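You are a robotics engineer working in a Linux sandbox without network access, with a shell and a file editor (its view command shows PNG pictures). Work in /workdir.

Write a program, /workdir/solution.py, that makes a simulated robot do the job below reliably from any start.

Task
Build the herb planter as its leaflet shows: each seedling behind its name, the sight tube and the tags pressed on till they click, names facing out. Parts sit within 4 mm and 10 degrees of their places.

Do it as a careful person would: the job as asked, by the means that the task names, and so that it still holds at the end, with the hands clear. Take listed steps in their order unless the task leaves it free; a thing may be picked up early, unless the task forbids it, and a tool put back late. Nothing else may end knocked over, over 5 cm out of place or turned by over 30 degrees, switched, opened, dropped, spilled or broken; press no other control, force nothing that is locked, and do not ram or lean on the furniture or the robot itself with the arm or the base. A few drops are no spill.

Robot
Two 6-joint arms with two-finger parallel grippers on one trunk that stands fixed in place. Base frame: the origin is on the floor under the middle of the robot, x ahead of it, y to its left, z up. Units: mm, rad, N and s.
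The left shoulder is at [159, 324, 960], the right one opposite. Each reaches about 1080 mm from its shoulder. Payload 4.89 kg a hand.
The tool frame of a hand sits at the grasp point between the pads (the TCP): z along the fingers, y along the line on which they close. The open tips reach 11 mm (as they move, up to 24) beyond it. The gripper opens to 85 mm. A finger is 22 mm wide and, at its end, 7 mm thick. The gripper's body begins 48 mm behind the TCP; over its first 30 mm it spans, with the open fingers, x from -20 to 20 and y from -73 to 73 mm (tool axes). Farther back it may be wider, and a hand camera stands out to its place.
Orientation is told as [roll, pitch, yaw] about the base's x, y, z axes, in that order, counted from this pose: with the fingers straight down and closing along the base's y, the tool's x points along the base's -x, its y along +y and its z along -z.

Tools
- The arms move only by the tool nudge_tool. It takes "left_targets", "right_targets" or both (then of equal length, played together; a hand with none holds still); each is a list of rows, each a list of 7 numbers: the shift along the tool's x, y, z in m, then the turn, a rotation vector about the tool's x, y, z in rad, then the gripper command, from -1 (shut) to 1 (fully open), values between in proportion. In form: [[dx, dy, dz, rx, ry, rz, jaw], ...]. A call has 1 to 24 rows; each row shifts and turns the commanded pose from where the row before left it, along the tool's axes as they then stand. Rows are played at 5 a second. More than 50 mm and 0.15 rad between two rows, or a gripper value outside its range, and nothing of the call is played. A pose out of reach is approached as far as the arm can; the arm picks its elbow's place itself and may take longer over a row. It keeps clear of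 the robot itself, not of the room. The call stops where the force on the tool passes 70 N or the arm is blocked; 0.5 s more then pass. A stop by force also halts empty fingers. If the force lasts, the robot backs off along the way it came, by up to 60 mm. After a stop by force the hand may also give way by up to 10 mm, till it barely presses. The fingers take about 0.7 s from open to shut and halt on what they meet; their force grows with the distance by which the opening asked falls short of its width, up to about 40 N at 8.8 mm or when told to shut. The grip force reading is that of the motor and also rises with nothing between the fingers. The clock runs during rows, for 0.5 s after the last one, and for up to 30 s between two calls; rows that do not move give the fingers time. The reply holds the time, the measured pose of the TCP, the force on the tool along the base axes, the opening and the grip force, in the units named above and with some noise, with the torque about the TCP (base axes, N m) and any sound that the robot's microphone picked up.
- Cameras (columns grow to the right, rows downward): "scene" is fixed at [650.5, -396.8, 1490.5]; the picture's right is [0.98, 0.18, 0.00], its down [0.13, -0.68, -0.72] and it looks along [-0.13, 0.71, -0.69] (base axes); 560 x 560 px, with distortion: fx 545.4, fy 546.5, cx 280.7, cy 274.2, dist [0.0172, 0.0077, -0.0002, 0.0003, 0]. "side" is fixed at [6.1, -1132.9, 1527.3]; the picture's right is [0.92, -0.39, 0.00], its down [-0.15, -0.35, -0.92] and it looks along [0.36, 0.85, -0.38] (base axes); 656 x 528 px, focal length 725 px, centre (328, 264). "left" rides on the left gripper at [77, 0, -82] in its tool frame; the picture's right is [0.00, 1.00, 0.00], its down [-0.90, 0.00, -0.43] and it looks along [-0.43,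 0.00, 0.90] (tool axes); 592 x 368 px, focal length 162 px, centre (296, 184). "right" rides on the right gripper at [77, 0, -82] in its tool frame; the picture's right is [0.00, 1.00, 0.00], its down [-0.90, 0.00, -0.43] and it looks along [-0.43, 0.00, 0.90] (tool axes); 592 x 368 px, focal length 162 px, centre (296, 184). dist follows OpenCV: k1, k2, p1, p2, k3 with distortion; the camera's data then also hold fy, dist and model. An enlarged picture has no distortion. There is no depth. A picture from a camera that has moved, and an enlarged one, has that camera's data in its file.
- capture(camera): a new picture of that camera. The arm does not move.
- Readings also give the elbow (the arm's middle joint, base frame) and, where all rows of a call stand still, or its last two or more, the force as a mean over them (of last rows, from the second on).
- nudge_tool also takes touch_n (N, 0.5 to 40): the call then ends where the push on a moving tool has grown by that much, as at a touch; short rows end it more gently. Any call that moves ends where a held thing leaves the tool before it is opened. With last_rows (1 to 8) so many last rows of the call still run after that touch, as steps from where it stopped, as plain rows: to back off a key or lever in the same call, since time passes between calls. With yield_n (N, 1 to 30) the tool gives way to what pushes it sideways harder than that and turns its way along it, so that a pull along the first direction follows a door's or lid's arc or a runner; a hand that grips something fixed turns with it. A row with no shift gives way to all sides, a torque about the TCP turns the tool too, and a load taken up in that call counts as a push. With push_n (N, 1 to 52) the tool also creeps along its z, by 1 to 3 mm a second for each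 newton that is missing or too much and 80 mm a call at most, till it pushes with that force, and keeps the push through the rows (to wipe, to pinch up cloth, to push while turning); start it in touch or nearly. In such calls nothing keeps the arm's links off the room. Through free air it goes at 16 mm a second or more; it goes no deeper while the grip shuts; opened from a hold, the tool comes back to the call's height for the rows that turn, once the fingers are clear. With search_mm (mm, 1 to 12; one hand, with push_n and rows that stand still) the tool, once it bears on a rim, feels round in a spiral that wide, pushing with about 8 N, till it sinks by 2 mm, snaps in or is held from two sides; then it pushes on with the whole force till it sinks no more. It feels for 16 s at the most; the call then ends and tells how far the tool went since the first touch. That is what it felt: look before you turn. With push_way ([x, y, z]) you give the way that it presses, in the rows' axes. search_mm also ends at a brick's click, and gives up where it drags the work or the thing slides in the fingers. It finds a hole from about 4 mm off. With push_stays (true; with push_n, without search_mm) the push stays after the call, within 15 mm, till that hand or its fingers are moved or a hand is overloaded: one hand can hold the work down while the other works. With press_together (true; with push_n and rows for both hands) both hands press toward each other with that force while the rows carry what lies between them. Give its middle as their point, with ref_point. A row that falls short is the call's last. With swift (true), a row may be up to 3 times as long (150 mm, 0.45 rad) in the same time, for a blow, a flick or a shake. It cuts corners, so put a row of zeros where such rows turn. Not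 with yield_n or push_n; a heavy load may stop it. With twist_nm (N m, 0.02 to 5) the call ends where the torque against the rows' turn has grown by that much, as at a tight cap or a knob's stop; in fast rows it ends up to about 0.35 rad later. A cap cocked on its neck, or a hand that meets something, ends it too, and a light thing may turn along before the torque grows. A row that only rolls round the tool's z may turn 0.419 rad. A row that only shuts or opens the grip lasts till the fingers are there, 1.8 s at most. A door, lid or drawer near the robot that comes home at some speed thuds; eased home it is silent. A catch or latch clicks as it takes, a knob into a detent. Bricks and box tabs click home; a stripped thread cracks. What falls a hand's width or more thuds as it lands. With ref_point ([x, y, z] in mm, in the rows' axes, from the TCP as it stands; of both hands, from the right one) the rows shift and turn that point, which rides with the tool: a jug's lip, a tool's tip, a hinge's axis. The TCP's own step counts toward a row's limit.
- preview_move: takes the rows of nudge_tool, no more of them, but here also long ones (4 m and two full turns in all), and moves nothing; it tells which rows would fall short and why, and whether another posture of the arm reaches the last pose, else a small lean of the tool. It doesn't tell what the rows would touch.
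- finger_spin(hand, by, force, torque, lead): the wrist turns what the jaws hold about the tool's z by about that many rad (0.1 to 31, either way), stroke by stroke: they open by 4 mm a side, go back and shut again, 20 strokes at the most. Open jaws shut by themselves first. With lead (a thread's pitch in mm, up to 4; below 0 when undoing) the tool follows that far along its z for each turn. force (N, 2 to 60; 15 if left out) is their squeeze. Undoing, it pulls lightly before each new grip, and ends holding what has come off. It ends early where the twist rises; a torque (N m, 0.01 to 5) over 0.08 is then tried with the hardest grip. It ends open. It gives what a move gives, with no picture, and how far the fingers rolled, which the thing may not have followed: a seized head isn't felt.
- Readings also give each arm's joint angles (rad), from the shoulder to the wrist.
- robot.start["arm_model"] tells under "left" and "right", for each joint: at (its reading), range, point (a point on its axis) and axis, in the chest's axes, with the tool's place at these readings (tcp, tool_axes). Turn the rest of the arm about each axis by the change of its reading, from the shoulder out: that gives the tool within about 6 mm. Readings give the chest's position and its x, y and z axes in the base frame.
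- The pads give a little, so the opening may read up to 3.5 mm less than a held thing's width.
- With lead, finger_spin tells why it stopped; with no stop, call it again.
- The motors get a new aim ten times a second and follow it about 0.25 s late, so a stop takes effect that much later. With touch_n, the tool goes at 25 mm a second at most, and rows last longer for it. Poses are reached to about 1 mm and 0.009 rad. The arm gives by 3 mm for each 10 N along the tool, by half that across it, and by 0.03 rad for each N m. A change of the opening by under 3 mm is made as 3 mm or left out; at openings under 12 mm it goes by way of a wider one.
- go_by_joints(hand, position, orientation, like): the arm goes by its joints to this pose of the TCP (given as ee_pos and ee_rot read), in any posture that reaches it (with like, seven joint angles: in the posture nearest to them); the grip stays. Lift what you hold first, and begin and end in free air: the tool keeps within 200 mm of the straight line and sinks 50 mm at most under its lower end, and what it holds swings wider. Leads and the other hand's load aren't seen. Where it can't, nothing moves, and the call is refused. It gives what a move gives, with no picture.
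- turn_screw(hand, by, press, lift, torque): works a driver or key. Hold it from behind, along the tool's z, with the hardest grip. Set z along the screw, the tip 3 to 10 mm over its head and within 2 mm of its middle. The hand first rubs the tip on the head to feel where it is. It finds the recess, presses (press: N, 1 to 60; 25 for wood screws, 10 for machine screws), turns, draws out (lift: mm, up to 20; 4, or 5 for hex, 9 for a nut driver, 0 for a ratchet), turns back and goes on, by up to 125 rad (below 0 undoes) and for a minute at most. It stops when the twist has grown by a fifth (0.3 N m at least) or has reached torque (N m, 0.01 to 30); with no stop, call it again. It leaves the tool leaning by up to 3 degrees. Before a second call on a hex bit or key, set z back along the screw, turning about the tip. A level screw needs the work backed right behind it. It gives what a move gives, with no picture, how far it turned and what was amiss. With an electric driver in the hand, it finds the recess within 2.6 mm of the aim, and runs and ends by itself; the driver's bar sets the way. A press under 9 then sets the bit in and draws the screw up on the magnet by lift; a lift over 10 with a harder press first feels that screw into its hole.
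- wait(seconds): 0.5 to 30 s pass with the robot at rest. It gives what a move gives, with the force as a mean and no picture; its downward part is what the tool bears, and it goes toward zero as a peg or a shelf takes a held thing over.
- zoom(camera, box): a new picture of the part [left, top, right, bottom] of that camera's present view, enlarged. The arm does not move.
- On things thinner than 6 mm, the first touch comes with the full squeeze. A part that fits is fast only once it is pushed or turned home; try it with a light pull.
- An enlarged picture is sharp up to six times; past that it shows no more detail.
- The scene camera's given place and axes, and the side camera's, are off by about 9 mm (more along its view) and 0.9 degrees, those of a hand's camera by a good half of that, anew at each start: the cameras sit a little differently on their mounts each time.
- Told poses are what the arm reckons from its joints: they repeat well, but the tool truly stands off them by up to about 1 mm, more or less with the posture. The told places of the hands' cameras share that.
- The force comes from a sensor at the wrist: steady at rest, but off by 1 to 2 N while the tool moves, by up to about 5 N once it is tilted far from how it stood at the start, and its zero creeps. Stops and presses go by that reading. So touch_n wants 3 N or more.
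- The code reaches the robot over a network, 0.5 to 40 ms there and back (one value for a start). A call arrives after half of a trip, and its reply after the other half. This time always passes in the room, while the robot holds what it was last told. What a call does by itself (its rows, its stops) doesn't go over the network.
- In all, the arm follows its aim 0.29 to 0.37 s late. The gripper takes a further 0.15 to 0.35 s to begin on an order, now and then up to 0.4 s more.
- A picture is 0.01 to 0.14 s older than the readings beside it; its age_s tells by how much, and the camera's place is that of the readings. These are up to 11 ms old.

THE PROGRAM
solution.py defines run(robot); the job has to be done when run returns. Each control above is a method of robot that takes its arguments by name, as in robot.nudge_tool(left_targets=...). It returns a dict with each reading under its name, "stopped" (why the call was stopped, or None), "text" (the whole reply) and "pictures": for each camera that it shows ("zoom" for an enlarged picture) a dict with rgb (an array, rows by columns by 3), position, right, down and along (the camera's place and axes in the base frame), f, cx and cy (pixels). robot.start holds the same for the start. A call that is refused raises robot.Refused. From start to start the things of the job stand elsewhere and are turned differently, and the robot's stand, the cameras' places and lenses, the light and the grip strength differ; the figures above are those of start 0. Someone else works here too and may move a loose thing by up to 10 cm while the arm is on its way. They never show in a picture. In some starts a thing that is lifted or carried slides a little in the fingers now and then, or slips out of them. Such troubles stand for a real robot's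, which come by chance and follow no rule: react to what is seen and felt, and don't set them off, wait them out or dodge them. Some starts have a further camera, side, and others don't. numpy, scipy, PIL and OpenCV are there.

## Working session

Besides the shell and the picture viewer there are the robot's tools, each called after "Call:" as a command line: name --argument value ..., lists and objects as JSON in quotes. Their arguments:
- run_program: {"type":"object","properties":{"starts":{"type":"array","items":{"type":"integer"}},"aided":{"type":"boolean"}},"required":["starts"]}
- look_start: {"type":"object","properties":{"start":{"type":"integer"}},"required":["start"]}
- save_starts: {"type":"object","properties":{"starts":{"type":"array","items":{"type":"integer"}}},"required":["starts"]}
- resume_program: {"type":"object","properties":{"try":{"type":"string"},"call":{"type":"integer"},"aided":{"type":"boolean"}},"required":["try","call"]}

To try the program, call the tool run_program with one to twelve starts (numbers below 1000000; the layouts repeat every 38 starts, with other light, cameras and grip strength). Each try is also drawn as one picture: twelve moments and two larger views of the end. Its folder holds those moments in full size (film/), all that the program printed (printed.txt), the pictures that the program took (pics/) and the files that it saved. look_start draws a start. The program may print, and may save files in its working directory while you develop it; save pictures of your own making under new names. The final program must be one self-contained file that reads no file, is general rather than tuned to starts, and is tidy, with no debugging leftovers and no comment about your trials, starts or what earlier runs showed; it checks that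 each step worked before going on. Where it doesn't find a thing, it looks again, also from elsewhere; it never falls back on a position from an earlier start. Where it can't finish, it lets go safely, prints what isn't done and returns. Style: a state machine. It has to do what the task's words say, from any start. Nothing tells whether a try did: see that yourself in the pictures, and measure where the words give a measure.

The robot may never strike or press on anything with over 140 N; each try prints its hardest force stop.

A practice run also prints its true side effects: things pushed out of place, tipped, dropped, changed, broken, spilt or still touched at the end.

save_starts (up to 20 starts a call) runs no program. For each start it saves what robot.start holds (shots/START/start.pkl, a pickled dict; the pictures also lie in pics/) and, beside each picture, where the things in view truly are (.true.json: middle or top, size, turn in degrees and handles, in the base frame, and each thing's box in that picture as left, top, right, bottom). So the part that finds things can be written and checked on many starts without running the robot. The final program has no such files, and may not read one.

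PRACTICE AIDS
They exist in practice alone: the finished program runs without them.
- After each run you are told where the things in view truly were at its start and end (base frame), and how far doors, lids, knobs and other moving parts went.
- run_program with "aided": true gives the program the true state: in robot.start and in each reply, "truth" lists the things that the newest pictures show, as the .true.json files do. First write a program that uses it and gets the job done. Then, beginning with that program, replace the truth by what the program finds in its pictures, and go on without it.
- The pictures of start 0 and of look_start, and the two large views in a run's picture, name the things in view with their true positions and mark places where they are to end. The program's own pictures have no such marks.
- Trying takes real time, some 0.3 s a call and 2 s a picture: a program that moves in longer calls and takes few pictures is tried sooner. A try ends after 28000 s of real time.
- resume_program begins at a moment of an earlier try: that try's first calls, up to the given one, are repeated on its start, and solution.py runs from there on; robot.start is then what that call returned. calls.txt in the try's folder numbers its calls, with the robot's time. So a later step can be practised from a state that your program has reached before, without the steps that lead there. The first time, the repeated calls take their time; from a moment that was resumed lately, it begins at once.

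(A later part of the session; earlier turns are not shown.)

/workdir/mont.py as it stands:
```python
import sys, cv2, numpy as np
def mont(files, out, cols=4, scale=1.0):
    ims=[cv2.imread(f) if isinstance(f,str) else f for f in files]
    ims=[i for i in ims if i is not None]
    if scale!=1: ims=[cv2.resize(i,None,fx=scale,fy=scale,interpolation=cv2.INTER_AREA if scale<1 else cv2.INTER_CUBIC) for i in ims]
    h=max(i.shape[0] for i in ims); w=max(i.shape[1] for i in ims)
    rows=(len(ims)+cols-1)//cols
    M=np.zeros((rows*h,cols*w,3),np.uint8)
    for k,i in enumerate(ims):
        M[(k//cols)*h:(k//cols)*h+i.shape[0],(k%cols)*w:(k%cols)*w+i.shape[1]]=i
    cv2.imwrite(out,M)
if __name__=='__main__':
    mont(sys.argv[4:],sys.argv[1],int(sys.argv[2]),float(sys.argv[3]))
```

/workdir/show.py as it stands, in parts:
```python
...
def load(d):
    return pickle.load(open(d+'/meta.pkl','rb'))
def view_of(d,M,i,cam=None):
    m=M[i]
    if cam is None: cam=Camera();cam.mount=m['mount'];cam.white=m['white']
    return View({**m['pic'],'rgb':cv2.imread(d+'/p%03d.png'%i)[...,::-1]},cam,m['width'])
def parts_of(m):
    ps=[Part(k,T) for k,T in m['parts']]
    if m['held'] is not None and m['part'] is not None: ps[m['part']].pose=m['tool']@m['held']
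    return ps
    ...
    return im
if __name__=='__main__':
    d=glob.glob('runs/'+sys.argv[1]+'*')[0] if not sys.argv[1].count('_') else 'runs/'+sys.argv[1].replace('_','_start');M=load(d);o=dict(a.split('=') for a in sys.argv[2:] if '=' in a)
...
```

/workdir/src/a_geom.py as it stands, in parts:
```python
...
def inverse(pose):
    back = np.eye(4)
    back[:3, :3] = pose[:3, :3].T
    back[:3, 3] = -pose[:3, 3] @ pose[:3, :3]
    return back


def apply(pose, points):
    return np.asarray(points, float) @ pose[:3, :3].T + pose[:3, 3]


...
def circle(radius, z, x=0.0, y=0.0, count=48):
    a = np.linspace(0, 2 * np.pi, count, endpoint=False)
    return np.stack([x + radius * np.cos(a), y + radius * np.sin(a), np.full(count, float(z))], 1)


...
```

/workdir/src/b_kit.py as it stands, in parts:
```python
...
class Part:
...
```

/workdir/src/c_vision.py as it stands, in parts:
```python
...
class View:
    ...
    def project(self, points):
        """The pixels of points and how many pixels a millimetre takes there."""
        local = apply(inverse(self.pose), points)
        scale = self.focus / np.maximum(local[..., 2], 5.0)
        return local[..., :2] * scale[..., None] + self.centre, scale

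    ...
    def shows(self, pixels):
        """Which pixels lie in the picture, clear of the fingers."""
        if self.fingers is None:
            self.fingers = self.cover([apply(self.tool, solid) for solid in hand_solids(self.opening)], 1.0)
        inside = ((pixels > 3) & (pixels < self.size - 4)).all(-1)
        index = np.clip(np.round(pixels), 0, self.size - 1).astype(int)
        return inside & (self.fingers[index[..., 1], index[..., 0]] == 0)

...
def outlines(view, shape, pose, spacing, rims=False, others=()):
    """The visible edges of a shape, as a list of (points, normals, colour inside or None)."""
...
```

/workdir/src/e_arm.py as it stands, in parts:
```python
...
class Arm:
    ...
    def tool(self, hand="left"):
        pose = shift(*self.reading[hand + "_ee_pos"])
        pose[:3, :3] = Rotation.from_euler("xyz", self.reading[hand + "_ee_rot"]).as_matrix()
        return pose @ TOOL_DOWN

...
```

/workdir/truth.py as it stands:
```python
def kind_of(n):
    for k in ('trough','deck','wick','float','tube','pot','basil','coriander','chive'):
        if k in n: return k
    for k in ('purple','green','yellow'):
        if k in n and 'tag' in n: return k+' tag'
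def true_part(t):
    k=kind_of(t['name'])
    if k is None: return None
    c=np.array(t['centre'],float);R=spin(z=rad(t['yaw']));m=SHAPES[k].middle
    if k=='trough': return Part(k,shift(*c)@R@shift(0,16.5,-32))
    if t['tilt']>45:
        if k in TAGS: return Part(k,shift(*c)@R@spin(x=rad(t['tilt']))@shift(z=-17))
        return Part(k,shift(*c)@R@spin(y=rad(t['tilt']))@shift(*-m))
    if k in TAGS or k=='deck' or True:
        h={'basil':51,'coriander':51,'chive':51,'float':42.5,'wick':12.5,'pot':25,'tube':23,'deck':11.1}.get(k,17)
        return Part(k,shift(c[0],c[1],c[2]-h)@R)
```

Call:
run_program --starts '[7,31,0,1,4,6,8,9]' --aided true

```text
start 7: the program ran to its end; ended at 1568 s after 1175 calls; force stops 0; side effects: none; picture: runs/013_start7/film.png
truly, at the start (base frame, mm): planter trough middle [673.0, 305.0, 772.0], turned -88.0 degrees; planter deck middle [569.0, 295.0, 751.0], turned -90.0 degrees; felt wick middle [485.0, 356.0, 753.0], turned 10.0 degrees; herb pot middle [615.0, 516.0, 765.0], turned 107.0 degrees; basil seedling middle [644.0, 62.0, 791.0], turned 169.0 degrees; felt wick middle [763.0, 289.0, 753.0], turned 100.0 degrees; herb pot middle [459.0, 487.0, 765.0], turned 175.0 degrees; coriander seedling middle [708.0, 103.0, 791.0], turned -75.0 degrees; felt wick middle [467.0, 403.0, 753.0], turned -53.0 degrees; herb pot middle [451.0, 571.0, 765.0], turned 85.0 degrees; chive seedling middle [614.0, -23.0, 791.0], turned -81.0 degrees; water float middle [636.0, 585.0, 783.0], turned -22.0 degrees; purple name tag middle [489.0, 120.0, 748.0], turned 99.0 degrees; green name tag middle [549.0, 120.0, 757.0], turned -72.0 degrees; yellow name tag middle [472.0, 257.0, 748.0], turned -151.0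 degrees; sight tube middle [526.0, 499.0, 763.0], turned -102.0 degrees
truly, at the end (base frame, mm): planter trough middle [673.0, 304.0, 772.0], turned -88.0 degrees; planter deck middle [690.0, 304.0, 809.0], turned -88.0 degrees; felt wick middle [689.0, 333.0, 760.0], turned 26.0 degrees; herb pot middle [691.0, 266.0, 798.0], turned 35.0 degrees; basil seedling middle [687.0, 398.0, 828.0], turned 171.0 degrees; herb pot middle [686.0, 398.0, 798.0], turned 148.0 degrees; coriander seedling middle [708.0, 103.0, 791.0], turned -75.0 degrees; felt wick middle [692.0, 267.0, 760.0], turned -65.0 degrees; herb pot middle [689.0, 332.0, 798.0], turned 73.0 degrees; chive seedling middle [614.0, -23.0, 791.0], turned -81.0 degrees; water float middle [694.0, 203.0, 790.0], turned -111.0 degrees; purple name tag middle [489.0, 120.0, 748.0], turned 99.0 degrees; green name tag middle [549.0, 120.0, 757.0], turned -72.0 degrees; yellow name tag middle [472.0, 257.0, 748.0], turned -151.0 degrees; sight tube middle [694.0, 203.0, 835.0], turned 123.0 degrees; herb planter leaflet middle [891.0, 295.0, 873.0], turned -90.0 degrees
done 9 real 1820 cpu 170

start 31: the program ran to its end; ended at 1363 s after 992 calls; force stops 0; side effects: none; picture: runs/013_start31/film.png
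truly, at the start (base frame, mm): planter trough middle [731.0, 245.0, 772.0], turned -90.0 degrees; planter deck middle [619.0, 245.0, 751.0], turned -90.0 degrees; felt wick middle [607.0, 424.0, 753.0], turned 74.0 degrees; herb pot middle [612.0, 545.0, 765.0], turned 69.0 degrees; basil seedling middle [676.0, -54.0, 791.0], turned -119.0 degrees; felt wick middle [813.0, 396.0, 753.0], turned 92.0 degrees; herb pot middle [499.0, 464.0, 765.0], turned 147.0 degrees; coriander seedling middle [770.0, 43.0, 791.0], turned -98.0 degrees; felt wick middle [823.0, 328.0, 753.0], turned -12.0 degrees; herb pot middle [726.0, 478.0, 765.0], turned 59.0 degrees; chive seedling middle [840.0, 14.0, 791.0], turned -103.0 degrees; water float middle [478.0, 297.0, 783.0], turned -94.0 degrees; purple name tag middle [535.0, 100.0, 748.0], turned -81.0 degrees; green name tag middle [558.0, -7.0, 748.0], turned 159.0 degrees; yellow name tag middle [493.0, 205.0, 748.0], turned 115.0 degrees; sight tube middle [654.0, 473.0, 763.0], turned -88.0 degrees
truly, at the end (base frame, mm): planter trough middle [731.0, 245.0, 772.0], turned -90.0 degrees; planter deck middle [748.0, 245.0, 809.0], turned -89.0 degrees; felt wick middle [747.0, 208.0, 760.0], turned 61.0 degrees; herb pot middle [747.0, 207.0, 798.0], turned -170.0 degrees; basil seedling middle [745.0, 338.0, 828.0], turned -119.0 degrees; felt wick middle [747.0, 339.0, 760.0], turned 73.0 degrees; herb pot middle [746.0, 339.0, 798.0], turned 124.0 degrees; coriander seedling middle [770.0, 43.0, 791.0], turned -98.0 degrees; felt wick middle [748.0, 274.0, 760.0], turned -17.0 degrees; herb pot middle [747.0, 273.0, 798.0], turned -15.0 degrees; chive seedling middle [840.0, 14.0, 791.0], turned -103.0 degrees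; water float middle [748.0, 143.0, 790.0], turned -109.0 degrees; purple name tag middle [535.0, 100.0, 748.0], turned -81.0 degrees; green name tag middle [558.0, -7.0, 748.0], turned 159.0 degrees; yellow name tag middle [493.0, 205.0, 748.0], turned 115.0 degrees; sight tube middle [748.0, 143.0, 835.0], turned 168.0 degrees
done 9 real 1679 cpu 132

start 0: the program ran to its end; ended at 1532 s after 1134 calls; force stops 0; side effects: none; picture: runs/013_start0/film.png
truly, at the start (base frame, mm): planter trough middle [756.0, 346.0, 772.0], turned 93.0 degrees; planter deck middle [627.0, 276.0, 751.0], turned -98.0 degrees; felt wick middle [521.0, 595.0, 753.0], turned -142.0 degrees; herb pot middle [835.0, 606.0, 765.0], turned 171.0 degrees; basil seedling middle [646.0, 74.0, 791.0], turned -60.0 degrees; felt wick middle [461.0, 223.0, 753.0], turned 7.0 degrees; herb pot middle [590.0, 589.0, 765.0], turned 0.0 degrees; coriander seedling middle [786.0, 147.0, 791.0], turned -67.0 degrees; felt wick middle [622.0, 514.0, 753.0], turned 158.0 degrees; herb pot middle [519.0, 443.0, 765.0], turned 56.0 degrees; chive seedling middle [853.0, 2.0, 791.0], turned -90.0 degrees; water float middle [759.0, 558.0, 783.0], turned 3.0 degrees; purple name tag middle [498.0, 99.0, 748.0], turned 96.0 degrees; green name tag middle [558.0, 69.0, 748.0], turned 73.0 degrees; yellow name tag middle [500.0, 290.0, 757.0], turned -93.0 degrees; sight tube middle [610.0, 447.0, 763.0], turned -74.0 degrees
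truly, at the end (base frame, mm): planter trough middle [753.0, 343.0, 772.0], turned 92.0 degrees; planter deck middle [736.0, 343.0, 809.0], turned 92.0 degrees; felt wick middle [736.0, 381.0, 760.0], turned 171.0 degrees; herb pot middle [736.0, 380.0, 798.0], turned -91.0 degrees; basil seedling middle [740.0, 247.0, 828.0], turned -55.0 degrees; felt wick middle [740.0, 248.0, 760.0], turned 24.0 degrees; herb pot middle [737.0, 315.0, 798.0], turned -55.0 degrees; coriander seedling middle [786.0, 147.0, 791.0], turned -67.0 degrees; felt wick middle [738.0, 315.0, 760.0], turned 69.0 degrees; herb pot middle [739.0, 248.0, 798.0], turned 35.0 degrees; chive seedling middle [853.0, 2.0, 791.0], turned -90.0 degrees; water float middle [733.0, 445.0, 790.0], turned -71.0 degrees; purple name tag middle [498.0, 99.0, 748.0], turned 96.0 degrees; green name tag middle [558.0, 69.0, 748.0], turned 73.0 degrees; yellow name tag middle [500.0, 290.0, 757.0], turned -93.0 degrees; sight tube middle [733.0, 445.0, 835.0], turned -177.0 degrees
done 9 real 1812 cpu 156

start 1: the program ran to its end; ended at 1679 s after 1265 calls; force stops 0; side effects: none; picture: runs/013_start1/film.png
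truly, at the start (base frame, mm): planter trough middle [681.0, 295.0, 772.0], turned -90.0 degrees; planter deck middle [561.0, 253.0, 751.0], turned -88.0 degrees; felt wick middle [470.0, 382.0, 753.0], turned 87.0 degrees; herb pot middle [808.0, 577.0, 765.0], turned -179.0 degrees; basil seedling middle [600.0, -23.0, 791.0], turned -76.0 degrees; felt wick middle [516.0, 427.0, 753.0], turned 150.0 degrees; herb pot middle [665.0, 515.0, 765.0], turned 134.0 degrees; coriander seedling middle [650.0, 46.0, 791.0], turned -78.0 degrees; felt wick middle [507.0, 494.0, 753.0], turned 63.0 degrees; herb pot middle [658.0, 614.0, 765.0], turned 26.0 degrees; chive seedling middle [721.0, 52.0, 791.0], turned -77.0 degrees; water float middle [761.0, 345.0, 783.0], turned -2.0 degrees; purple name tag middle [482.0, 127.0, 748.0], turned 69.0 degrees; green name tag middle [549.0, 15.0, 757.0], turned -86.0 degrees; yellow name tag middle [483.0, 306.0, 748.0], turned -11.0 degrees; sight tube middle [451.0, 466.0, 753.0], turned 113.0 degrees
truly, at the end (base frame, mm): planter trough middle [680.0, 295.0, 772.0], turned -90.0 degrees; planter deck middle [697.0, 294.0, 809.0], turned -90.0 degrees; felt wick middle [697.0, 389.0, 760.0], turned 97.0 degrees; herb pot middle [697.0, 322.0, 798.0], turned -59.0 degrees; basil seedling middle [697.0, 388.0, 828.0], turned -1.0 degrees; felt wick middle [697.0, 323.0, 760.0], turned 112.0 degrees; herb pot middle [696.0, 388.0, 798.0], turned 88.0 degrees; coriander seedling middle [650.0, 46.0, 791.0], turned -78.0 degrees; felt wick middle [697.0, 257.0, 760.0], turned 29.0 degrees; herb pot middle [697.0, 256.0, 798.0], turned -79.0 degrees; chive seedling middle [721.0, 52.0, 791.0], turned -77.0 degrees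; water float middle [697.0, 193.0, 790.0], turned -16.0 degrees; purple name tag middle [482.0, 127.0, 748.0], turned 69.0 degrees; green name tag middle [549.0, 15.0, 757.0], turned -86.0 degrees; yellow name tag middle [483.0, 306.0, 748.0], turned -11.0 degrees; sight tube middle [697.0, 192.0, 835.0], turned -129.0 degrees
done 9 real 1847 cpu 178

start 4: the program ran to its end; ended at 903 s after 608 calls; force stops 0; side effects: hp glass is still touched; picture: runs/013_start4/film.png
truly, at the start (base frame, mm): planter trough middle [619.0, 378.0, 772.0], turned -90.0 degrees; planter deck middle [519.0, 395.0, 751.0], turned -90.0 degrees; felt wick middle [452.0, 511.0, 753.0], turned -114.0 degrees; herb pot middle [747.0, 646.0, 765.0], turned 32.0 degrees; basil seedling middle [609.0, 146.0, 791.0], turned -82.0 degrees; felt wick middle [446.0, 454.0, 753.0], turned 79.0 degrees; herb pot middle [546.0, 648.0, 765.0], turned 31.0 degrees; coriander seedling middle [682.0, 183.0, 791.0], turned -81.0 degrees; felt wick middle [436.0, 260.0, 753.0], turned -17.0 degrees; herb pot middle [651.0, 626.0, 765.0], turned -120.0 degrees; chive seedling middle [696.0, 81.0, 791.0], turned -90.0 degrees; water float middle [394.0, 469.0, 783.0], turned 99.0 degrees; purple name tag middle [409.0, 187.0, 748.0], turned -18.0 degrees; green name tag middle [530.0, 195.0, 757.0], turned -61.0 degrees; yellow name tag middle [441.0, 375.0, 748.0], turned 2.0 degrees; sight tube middle [447.0, 598.0, 753.0], turned -63.0 degrees
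truly, at the end (base frame, mm): planter trough middle [614.0, 377.0, 772.0], turned -90.0 degrees; planter deck middle [630.0, 377.0, 809.0], turned -90.0 degrees; felt wick middle [630.0, 406.0, 760.0], turned -122.0 degrees; herb pot middle [747.0, 646.0, 765.0], turned 32.0 degrees; basil seedling middle [609.0, 146.0, 791.0], turned -82.0 degrees; felt wick middle [630.0, 340.0, 760.0], turned 65.0 degrees; herb pot middle [546.0, 648.0, 765.0], turned 31.0 degrees; coriander seedling middle [682.0, 183.0, 791.0], turned -81.0 degrees; felt wick middle [631.0, 472.0, 760.0], turned 47.0 degrees; herb pot middle [651.0, 626.0, 765.0], turned -120.0 degrees; chive seedling middle [696.0, 81.0, 791.0], turned -90.0 degrees; water float middle [631.0, 275.0, 790.0], turned 180.0 degrees; purple name tag middle [409.0, 187.0, 748.0], turned -18.0 degrees; green name tag middle [530.0, 195.0, 757.0], turned -61.0 degrees; yellow name tag middle [441.0, 375.0, 748.0], turned 2.0 degrees; sight tube middle [632.0, 276.0, 868.0], turned 79.0 degrees
done 5 real 1321 cpu 69

start 6: the program ran to its end; ended at 1354 s after 1017 calls; force stops 0; side effects: none; picture: runs/013_start6/film.png
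truly, at the start (base frame, mm): planter trough middle [757.0, 317.0, 772.0], turned -89.0 degrees; planter deck middle [598.0, 301.0, 751.0], turned -85.0 degrees; felt wick middle [578.0, 624.0, 753.0], turned -25.0 degrees; herb pot middle [745.0, 653.0, 765.0], turned 21.0 degrees; basil seedling middle [565.0, 45.0, 791.0], turned 37.0 degrees; felt wick middle [519.0, 523.0, 753.0], turned -46.0 degrees; herb pot middle [784.0, 558.0, 765.0], turned -110.0 degrees; coriander seedling middle [750.0, 134.0, 791.0], turned -76.0 degrees; felt wick middle [519.0, 631.0, 753.0], turned 16.0 degrees; herb pot middle [669.0, 506.0, 765.0], turned 39.0 degrees; chive seedling middle [822.0, 124.0, 791.0], turned 51.0 degrees; water float middle [573.0, 533.0, 783.0], turned 24.0 degrees; purple name tag middle [648.0, 118.0, 757.0], turned -83.0 degrees; green name tag middle [705.0, 60.0, 757.0], turned -95.0 degrees; yellow name tag middle [521.0, 300.0, 757.0], turned -110.0 degrees; sight tube middle [503.0, 429.0, 753.0], turned 83.0 degrees
truly, at the end (base frame, mm): planter trough middle [757.0, 317.0, 772.0], turned -89.0 degrees; planter deck middle [774.0, 318.0, 809.0], turned -89.0 degrees; felt wick middle [774.0, 279.0, 760.0], turned -101.0 degrees; herb pot middle [774.0, 279.0, 798.0], turned -103.0 degrees; basil seedling middle [775.0, 413.0, 828.0], turned 100.0 degrees; felt wick middle [772.0, 411.0, 760.0], turned -42.0 degrees; herb pot middle [774.0, 345.0, 798.0], turned -155.0 degrees; coriander seedling middle [750.0, 134.0, 791.0], turned -76.0 degrees; felt wick middle [773.0, 345.0, 760.0], turned -67.0 degrees; herb pot middle [774.0, 413.0, 798.0], turned 12.0 degrees; chive seedling middle [822.0, 124.0, 791.0], turned 51.0 degrees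; water float middle [775.0, 216.0, 790.0], turned -6.0 degrees; purple name tag middle [648.0, 118.0, 757.0], turned -83.0 degrees; green name tag middle [705.0, 60.0, 757.0], turned -95.0 degrees; yellow name tag middle [521.0, 300.0, 757.0], turned -110.0 degrees; sight tube middle [776.0, 216.0, 835.0], turned -27.0 degrees
done 9 real 1716 cpu 146

start 8: the program ran to its end; ended at 832 s after 609 calls; force stops 0; side effects: none; picture: runs/013_start8/film.png
truly, at the start (base frame, mm): planter trough middle [681.0, 295.0, 772.0], turned -90.0 degrees; planter deck middle [569.0, 306.0, 751.0], turned -89.0 degrees; felt wick middle [463.0, 515.0, 753.0], turned -75.0 degrees; herb pot middle [829.0, 574.0, 765.0], turned 73.0 degrees; basil seedling middle [595.0, 40.0, 791.0], turned -108.0 degrees; felt wick middle [765.0, 349.0, 753.0], turned 144.0 degrees; herb pot middle [741.0, 476.0, 765.0], turned 179.0 degrees; coriander seedling middle [686.0, 93.0, 791.0], turned -99.0 degrees; felt wick middle [502.0, 183.0, 753.0], turned -59.0 degrees; herb pot middle [615.0, 549.0, 765.0], turned -85.0 degrees; chive seedling middle [757.0, -10.0, 791.0], turned -90.0 degrees; water float middle [485.0, 456.0, 783.0], turned 159.0 degrees; purple name tag middle [458.0, 111.0, 748.0], turned 169.0 degrees; green name tag middle [504.0, 40.0, 757.0], turned -68.0 degrees; yellow name tag middle [497.0, 272.0, 748.0], turned -92.0 degrees; sight tube middle [526.0, 541.0, 763.0], turned -121.0 degrees
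truly, at the end (base frame, mm): planter trough middle [681.0, 294.0, 772.0], turned -87.0 degrees; planter deck middle [698.0, 295.0, 809.0], turned -87.0 degrees; felt wick middle [699.0, 257.0, 760.0], turned -65.0 degrees; herb pot middle [829.0, 574.0, 765.0], turned 73.0 degrees; basil seedling middle [595.0, 40.0, 791.0], turned -108.0 degrees; felt wick middle [696.0, 323.0, 760.0], turned 150.0 degrees; herb pot middle [693.0, 388.0, 798.0], turned 151.0 degrees; coriander seedling middle [686.0, 93.0, 791.0], turned -99.0 degrees; felt wick middle [692.0, 389.0, 760.0], turned -10.0 degrees; herb pot middle [697.0, 323.0, 798.0], turned -156.0 degrees; chive seedling middle [757.0, -10.0, 791.0], turned -90.0 degrees; water float middle [703.0, 193.0, 790.0], turned 132.0 degrees; purple name tag middle [458.0, 111.0, 748.0], turned 169.0 degrees; green name tag middle [504.0, 40.0, 757.0], turned -68.0 degrees; yellow name tag middle [497.0, 272.0, 748.0], turned -92.0 degrees; sight tube middle [704.0, 193.0, 835.0], turned 122.0 degrees
done 8 real 1097 cpu 77

start 9: the program ran to its end; ended at 1626 s after 1204 calls; force stops 0; side effects: none; picture: runs/013_start9/film.png
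truly, at the start (base frame, mm): planter trough middle [641.0, 365.0, 772.0], turned -90.0 degrees; planter deck middle [518.0, 320.0, 751.0], turned -86.0 degrees; felt wick middle [426.0, 648.0, 753.0], turned 111.0 degrees; herb pot middle [656.0, 626.0, 765.0], turned -97.0 degrees; basil seedling middle [566.0, 125.0, 791.0], turned 161.0 degrees; felt wick middle [388.0, 44.0, 753.0], turned -90.0 degrees; herb pot middle [835.0, 597.0, 765.0], turned 110.0 degrees; coriander seedling middle [698.0, 128.0, 791.0], turned -56.0 degrees; felt wick middle [413.0, 415.0, 753.0], turned -19.0 degrees; herb pot middle [638.0, 548.0, 765.0], turned -76.0 degrees; chive seedling middle [610.0, 43.0, 791.0], turned -76.0 degrees; water float middle [495.0, 603.0, 783.0], turned -167.0 degrees; purple name tag middle [433.0, 136.0, 757.0], turned -66.0 degrees; green name tag middle [487.0, 85.0, 757.0], turned -70.0 degrees; yellow name tag middle [397.0, 242.0, 757.0], turned -123.0 degrees; sight tube middle [542.0, 573.0, 753.0], turned -97.0 degrees
truly, at the end (base frame, mm): planter trough middle [641.0, 365.0, 772.0], turned -90.0 degrees; planter deck middle [658.0, 364.0, 809.0], turned -90.0 degrees; felt wick middle [658.0, 326.0, 760.0], turned 68.0 degrees; herb pot middle [658.0, 327.0, 798.0], turned 159.0 degrees; basil seedling middle [659.0, 458.0, 828.0], turned -108.0 degrees; felt wick middle [658.0, 393.0, 760.0], turned -22.0 degrees; herb pot middle [658.0, 392.0, 798.0], turned 80.0 degrees; coriander seedling middle [698.0, 128.0, 791.0], turned -56.0 degrees; felt wick middle [657.0, 459.0, 760.0], turned -1.0 degrees; herb pot middle [658.0, 458.0, 798.0], turned -91.0 degrees; chive seedling middle [610.0, 43.0, 791.0], turned -76.0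 degrees; water float middle [659.0, 262.0, 790.0], turned 119.0 degrees; purple name tag middle [433.0, 136.0, 757.0], turned -66.0 degrees; green name tag middle [487.0, 85.0, 757.0], turned -70.0 degrees; yellow name tag middle [397.0, 242.0, 757.0], turned -123.0 degrees; sight tube middle [659.0, 262.0, 835.0], turned -46.0 degrees
done 9 real 1775 cpu 154
```

```bash
cd /workdir; grep -n -A14 "plan.*basil" runs/013_start7/log.txt | head -40 | cut -c1-200; echo; grep -A60 "plan.*tube" runs/013_start4/log.txt | head -70 | cut -c1-250; echo; grep "setback" runs/013_start8/log.txt
```

```text
85:  plan #367 basil [645.  62.] final tilt 0>0 open 58 merit 7.6
86-     p66 track basil 0.97 moved [-0.2  0.2  0. ] err [0.6 0.2 0.1]
87-     p67 track basil 0.94 moved [-0.1  0.   0. ] err [0.5 0.3 0.1]
88-     p68 in_hand 0.89 d [-0.1 -0.1  0.8] [ 0.  -0.3  0. ] y-0.1 w36.4 err [ 0.6 -0.5 -1.3]
89-     p69 in_hand 0.96 d [-0.1 -0.5 -0.1] [-0.  -0.2 -0. ] y-0.6 w36.4 err [ 0.3 -0.9 -1. ]
90-     p70 track pot 0.87 moved [0.4 0.1 0. ] err [ 0.9 -0.1 -0.7]
91-     #396 {'touch_n': 4} TOUCH [] off [ 0.6 -0.1  0.1] F [0.6, 0.2, 1.2] w 36.4
92-     p71 track basil -0.15 moved [0. 0. 0.] err [-0.1 -0.1 -0.6]
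93-** 568 s setback in release: the basil isn't seen in its place
94-** 705 s setback in search: no basil in sight
95-** 849 s setback in search: no basil in sight
96-** 994 s setback in search: no basil in sight
97-** 1137 s setback in search: no basil in sight
98-** 1278 s setback in search: no basil in sight
99-** 1423 s setback in search: no basil in sight

  plan #336 tube [448. 598.] stage tilt 30>62 open 48 merit 6.7
     p58 track tube 0.84 moved [-0.7 -0.  -0. ] err [-0.1  0.3 -0.1] a0.4
     p59 track tube 0.72 moved [-0.  -0.1 -0. ] err [-0.1  0.3 -0.1] a0.3
     p60 in_hand 0.99 d [-0.3 -0.7 -0.9] [-0.   6.1 -0. ] y-0.7 w23.1 err [ 1.3 -1.8 -0.8] a68.0
     p61 in_hand 0.55 d [-8.3  0.   5.7] [ 0.  -0.1  0. ] y-0.6 w22.8 err [ 0.  -0.8 -8.2]
     #359 {'touch_n': 3} TOUCH [] off [ 0.3  0.  -6.2] F [1.5, 2.9, 3.9] w 22.8
  plan #361 tube [453. 277.] final tilt 0>0 open 48 merit 8.0
     p62 track tube 0.59 moved [ 1.   1.6 -0. ] err [-0.  -0.4 -0.1]
     p63 track tube 0.64 moved [-0.1  0.  -0. ] err [-0.1 -0.4 -0.1]
     p64 in_hand 0.94 d [ 0.4 -0.  -3.7] [ -0.  -14.8   0. ] y-0.0 w24.0 err [ 0.  -0.3  3.1]
     p65 in_hand 1.00 d [-0.1 -0.   0.2] [-0.   0.2 -0. ] y-0.0 w24.0 err [ 0.  -0.5  2.9]
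     p66 track deck 0.87 moved [-2.8  0.4 -0. ] err [0.5 0.4 0. ] a0.3
     #390 {'touch_n': 4} TOUCH [] off [-0.1  0.2 15.7] F [0.2, 0.5, 1.2] w 24.0
     #391 {'push_n': 30, 'search_mm': 3}  ['the left tool went since the first touch: [2.0, 1.3, -0.5]'] off [ 1.7  1.4 15.3] F [-3.0, 3.4, 10.9] w 24.0
** 559 s setback in insert: the tube didn't go home
     p67 in_hand 1.00 d [ 0.2  0.  -0.6] [ 0.  0. -0.] y-0.0 w24.0 err [0.1 0.  3.3]
     p68 track deck 0.88 moved [-0.8 -0.7 -0. ] err [-0.3 -0.3  0. ] a0.2
     #407 {'touch_n': 4} TOUCH [] off [ 0.4  0.2 25.6] F [0.5, 0.5, 0.0] w 24.0
     #408 {'push_n': 30, 'search_mm': 3} it sank and bears again, or is held from two sides ['the left tool went since the first touch: [4.7, 0.0, -8.8]'] off [5.7 0.3 7.4] F [0.0, 0.0, 2.7] w 24.0
** 585 s setback in insert: the tube didn't go home
     p69 in_hand 1.00 d [-0.1  0.   0.4] [-0.   0.1 -0. ] y-0.0 w24.0 err [ 0.8 -0.   3. ]
     p70 track deck 0.92 moved [-0.5 -0.1 -0. ] err [-0.8 -0.4  0. ] a0.6
     #424 {'touch_n': 4} TOUCH [] off [ 0.4  0.1 15.4] F [0.6, 0.7, 1.3] w 24.0
     #425 {'push_n': 30, 'search_mm': 3} it sank and bears again, or is held from two sides ['the left tool went since the first touch: [1.6, 0.6, -9.0]'] off [2.6 0.5 6.6] F [0.4, 0.7, 3.0] w 24.0
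     #426 {'push_n': 34}  [] off [3.  0.5 6.5] F [-8.2, 0.1, 34.1] w 24.0
** 611 s setback in insert: the tube didn't go home
     #434 {'touch_n': 3} TOUCH [] off [-0.6 -0.4  5.9] F [1.1, 0.3, 2.1] w 24.0
  plan #436 tube [454. 279.] final tilt 0>0 open 48 merit 8.0
     p71 track tube 0.56 moved [-5.9 -3.6  0. ] err [-0.1  0.  -0.1]
  plan #442 tube [448. 275.] final tilt 0>0 open 48 merit 8.0
     p72 track tube 0.54 moved [ 0.1 -0.4 -0. ] err [ 0.1 -0.3 -0.1]
     p73 track tube 0.62 moved [ 0.1  0.3 -0. ] err [ 0.2 -0.  -0.1]
     p74 in_hand 0.88 d [ 0.1 -0.  -3.5] [  0.  -14.7   0. ] y-0.0 w24.0 err [ 0.1 -0.7  3.2]
     p75 in_hand 0.95 d [-0.1 -0.   0.3] [-0.   0.2 -0. ] y-0.1 w24.0 err [ 0.2 -0.5  1.9]
     p76 track deck 0.87 moved [-0.2  0.4 -0. ] err [-0. -0.  0.] a0.4
     #471 {'touch_n': 4} TOUCH [] off [-0.1  0.3 15.2] F [0.2, 0.3, 1.7] w 24.0
     #472 {'push_n': 30, 'search_mm': 3}  ['the left tool went since the first touch: [-0.7, 1.7, -0.6]'] off [-0.8  1.5 14.4] F [-3.0, -3.1, 12.9] w 24.0
** 684 s setback in insert: the tube didn't go home
     p77 in_hand 0.98 d [ 0.4  0.  -1.5] [ 0.  -0.2  0. ] y-0.1 w24.0 err [0.1 0.3 4. ]
     p78 track deck 0.93 moved [-0.4  0.2 -0. ] err [0.6 0.2 0. ] a0.0
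     #488 {'touch_n': 4} TOUCH [] off [ 0.3 -0.3 16.1] F [0.8, 0.5, 1.0] w 24.0
     #489 {'push_n': 30, 'search_mm': 3} it sank and bears again, or is held from two sides ['the left tool went since the first touch: [0.4, -0.8, -9.2]'] off [ 1.1 -1.   6.9] F [-0.8, -0.3, 4.6] w 24.0
     #490 {'push_n': 34}  [] off [ 1.3 -1.   6.5] F [-8.3, 1.4, 33.6] w 24.0
** 719 s setback in insert: the tube didn't go home
     p79 in_hand 1.00 d [ 0.8  0.1 -1.8] [ 0.  -3.1  0. ] y-0.0 w24.0 err [-2.   0.4  5.7]
     p80 track deck 0.93 moved [-0.7 -1.1  0. ] err [-0.1  0.1  0. ] a0.0
     #506 {'touch_n': 4} TOUCH [] off [-0.1 -0.4 18.2] F [0.6, 0.7, 1.3] w 24.0
     #507 {'push_n': 30, 'search_mm': 3} it sank and bears again, or is held from two sides ['the left tool went since the first touch: [2.4, 2.3, -9.0]'] off [2.6 1.5 9.1] F [-1.3, -1.6, 4.9] w 24.0
** 744 s setback in insert: the tube didn't go home
     #511 {} the held thing left the tool ['heard: thud'] off [-0.6  0.4 41.5] F [1.0, 1.3, 2.1] w 0.0
** 750 s setback in recover: stopped in row 10 (left hand): the held thing left the tool; the commanded pose is now the measured one
  plan #551 tube [404. 248.] stage tilt 30>62 open 48 merit 6.2
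     p87 track tube 0.71 moved [-0.3  0.6 -0. ] err [ 0.5 -0.  -0.1] a87.8
     p88 track tube 0.68 moved [0.3 0.1 0. ] err [ 0.9  0.1 -0.1] a88.2
     p89 in_hand 0.96 d [0.5 0.7 0.7] [-0.   3.2 -0. ] y0.7 w26.9 err [ 0.8  1.2 -1.4] a87.3
     p90 in_hand 0.50 d [-1.2 -0.   0.8] [0. 0. 0.] y0.6 w26.9 err [-1.1 -1.5 -2. ]
     #574 {'touch_n': 3} TOUCH [] off [ 0.3 -0.2 -1.4] F [2.2, 3.0, 3.0] w 26.4
  plan #576 tube [453. 277.] final tilt 0>0 open 48 merit 7.9
     p91 track tube 0.60 moved [ 1.9  1.4 -0. ] err [-0.1  0.4 -0.1]
     p92 track tube 0.63 moved [-0.  -0.3 -0. ] err [-0.1  0.2 -0.1]
     p93 in_hand 0.94 d [ 0.3 -0.1 -3.8] [ -0.  -14.7   0. ] y-0.1 w24.0 err [0.3 0.1 3.1]
     p94 in_hand 0.96 d [-0.1 -0.   0.2] [-0.   0.2 -0. ] y-0.1 w24.0 err [0.2 0.1 2.4]
     p95 track deck 0.89 moved [-0.5  0.7 -0. ] err [0.3 0.2 0. ] a0.0
     #605 {'touch_n': 4} TOUCH [] off [ 0.2  0.8 26.7] F [0.6, 0.5, 2.6] w 24.0
     #606 {'push_n': 30, 'search_mm': 3} it sank and bears again, or is held from two sides ['the left tool went since the first touch: [0.9, -0.5, -9.3]'] off [ 0.6 -0.4  6.2] F [-0.4, 0.1, 4.2] w 24.0
     #607 {'push_n': 34}  [] off [ 0.7 -0.5  5.3] F [-8.5, 1.7, 33.7] w 24.0
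** 903 s setback in insert: the tube didn't go home
** 903 s not done: tube, pot, pot, pot, basil, coriander, chive, purple tag, green tag, yellow tag

** 482 s setback in choose: no way to take the pot
** 529 s setback in choose: no way to take the pot
** 579 s setback in choose: no way to take the pot
** 629 s setback in choose: no way to take the pot
** 679 s setback in choose: no way to take the pot
** 730 s setback in choose: no way to take the pot
** 780 s setback in choose: no way to take the pot
** 832 s setback in choose: no way to take the pot
```

```bash
cd /workdir && python3 show.py 013_4 60 61 63 64 65 66 cols=3 scale=0.85 && cp v/a.png v/b.png && python3 show.py 013_7 68 70 71 cols=3 scale=0.85
```

```text
(no output)
```

View /workdir/v/b.png

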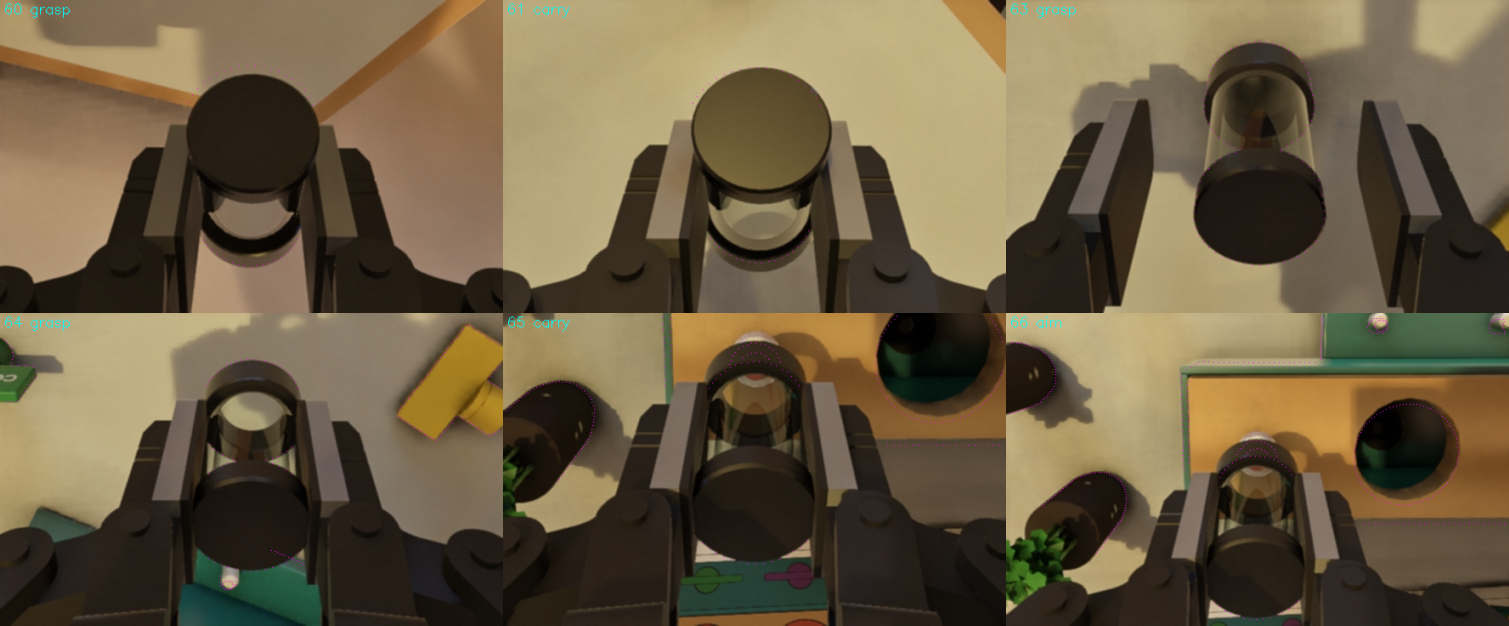

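View /workdir/v/a.png

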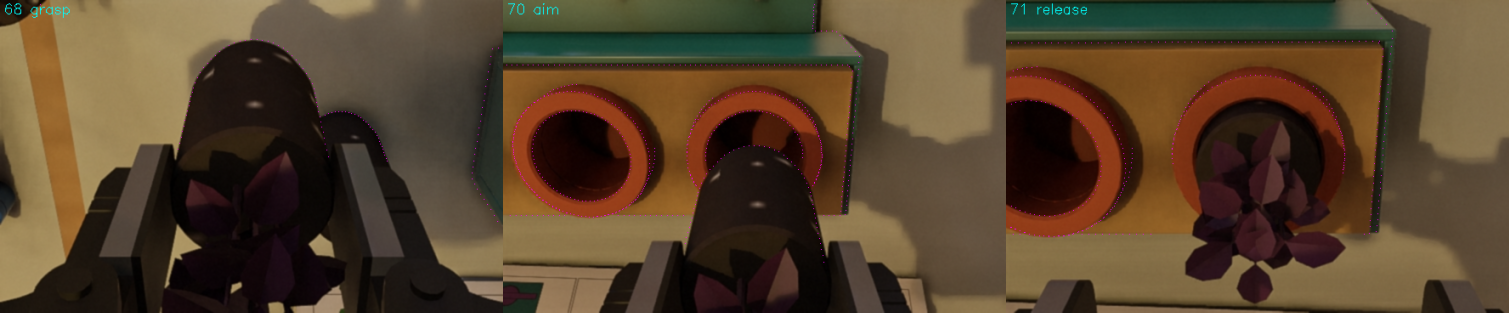

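```bash
cd /workdir && cat > t_over.py <<'E'
exec(open('show.py').read().split("if __name__")[0])
def big(view,parts,box=None,k=2,cols=((255,0,255),(0,255,255),(255,255,0)),others=()):
    im=cv2.resize(np.ascontiguousarray((255*(view.rgb[...,::-1]/255)**0.6).astype(np.uint8)),None,fx=k,fy=k,interpolation=cv2.INTER_CUBIC)
    for p,c in zip(parts,cols):
        for pts,n,_ in outlines(view,p.shape,p.pose,1.2,True,others):
            px=view.project(apply(p.pose,pts))[0]
            for u in px[view.shows(px)]: cv2.circle(im,(int(round((u[0]+.5)*k-.5)),int(round((u[1]+.5)*k-.5))),1,c,-1)
    if box: im=im[box[1]*k:box[3]*k,box[0]*k:box[2]*k]
    return im
def run(r):
    d='runs/'+r.replace('_','_start');return d,load(d)
E
python3 - <<'E'
exec(open('/workdir/t_over.py').read())
d,M=run('013_4');ims=[]
v=view_of(d,M,63);ims.append(big(v,[parts_of(M[64])[M[64]['part']]][:0]+[parts_of(M[63])[M[63]['part']]],(170,20,430,340)))
v=view_of(d,M,64);ims.append(big(v,[Part('tube',v.tool@M[64]['held']),Part('tube',v.tool@M[65]['held'])],(170,20,430,340)))
v=view_of(d,M,61);ims.append(big(v,[Part('tube',v.tool@M[61]['held'])],(170,20,430,340)))
mont(ims,'v/a.png',3,1)
E
```

```text
(no output)
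```

View /workdir/v/a.png

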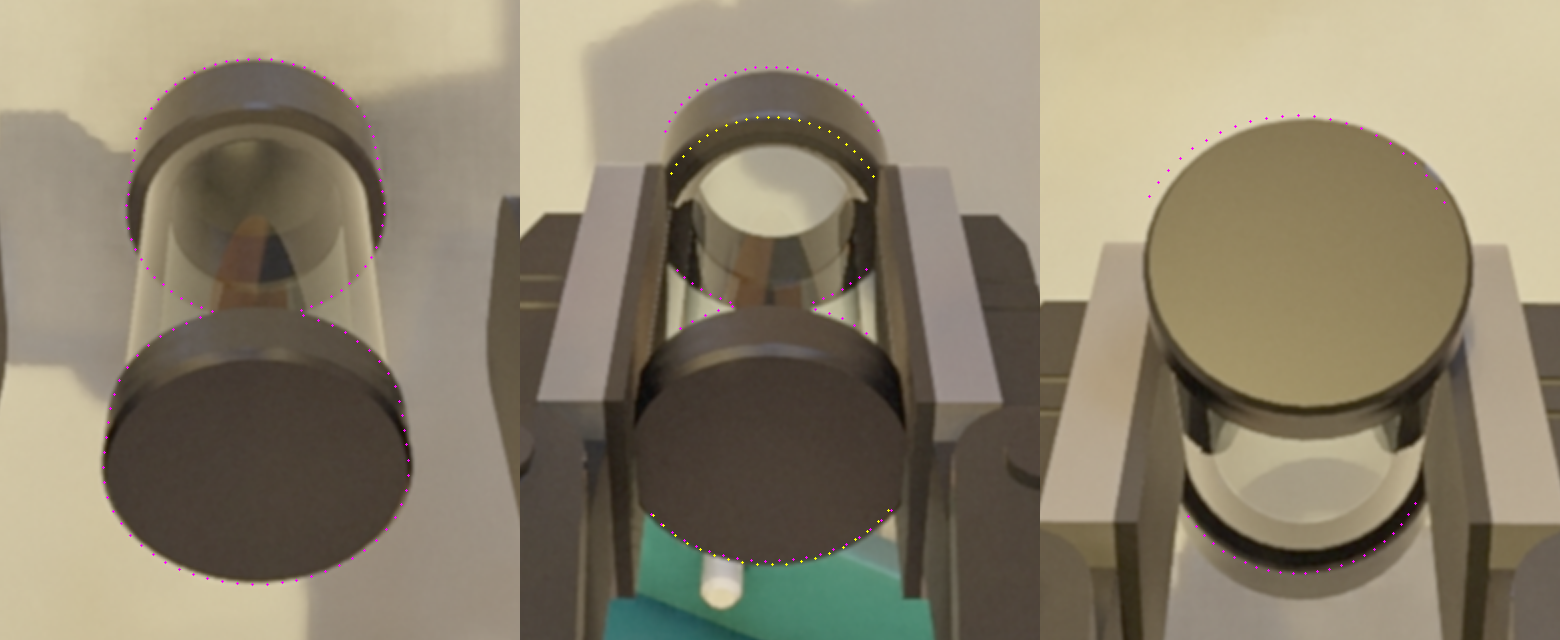

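```bash
cd /workdir && cat > t_slip.py <<'E'
exec(open('show.py').read().split("if __name__")[0])
n=0
for d in sorted(glob.glob('runs/%s*'%(sys.argv[1] if len(sys.argv)>1 else '01'))):
    try: M=load(d)
    except Exception: continue
    prev=None
    for i,m in enumerate(M):
        if m['part'] is None or m['state'] not in('grasp','carry','aim'): prev=None;continue
        k=m['parts'][m['part']][0];est=parts_of(m)[m['part']]
        c=[t for t in m['truth'] if kind_of(t['name'])==k]
        if not c: continue
        t=min(c,key=lambda t:np.linalg.norm(np.array(t['centre'])-est.middle));loc=apply(inverse(m['tool']),t['centre'])
        if m['held'] is None: prev=None;continue
        n+=1
        if prev is not None and np.abs(loc-prev[0]).max()>2: print(d[5:],i,k,m['state'],(loc-prev[0]).round(1),'tilt',prev[1],t['tilt'],'w',m['width'])
        prev=(loc,t['tilt'])
print(n)
E
python3 t_slip.py; grep -h "in_hand" runs/01[0-3]*/log.txt | awk '{print $3}' | sort -n | head -8 | tr '\n' ' '; grep -c "isn't between\|isn't where" runs/01[0-3]*/log.txt | tr '\n' ' '
```

```text
013_start0 61 pot carry [1.3 0.5 2.5] tilt 0 2 w 50.7
013_start6 39 deck carry [ 0.3 -0.9  2.2] tilt 0 2 w 61.5
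348
0.50 0.53 0.55 0.55 0.59 0.60 0.61 0.64 runs/010_start7/log.txt:1 runs/011_start31/log.txt:0 runs/011_start7/log.txt:2 runs/012_start2/log.txt:1 runs/012_start3/log.txt:0 runs/012_start31/log.txt:1 runs/012_start7/log.txt:0 runs/013_start0/log.txt:0 runs/013_start1/log.txt:0 runs/013_start31/log.txt:0 runs/013_start4/log.txt:1 runs/013_start6/log.txt:0 runs/013_start7/log.txt:0 runs/013_start8/log.txt:0 runs/013_start9/log.txt:0 
```

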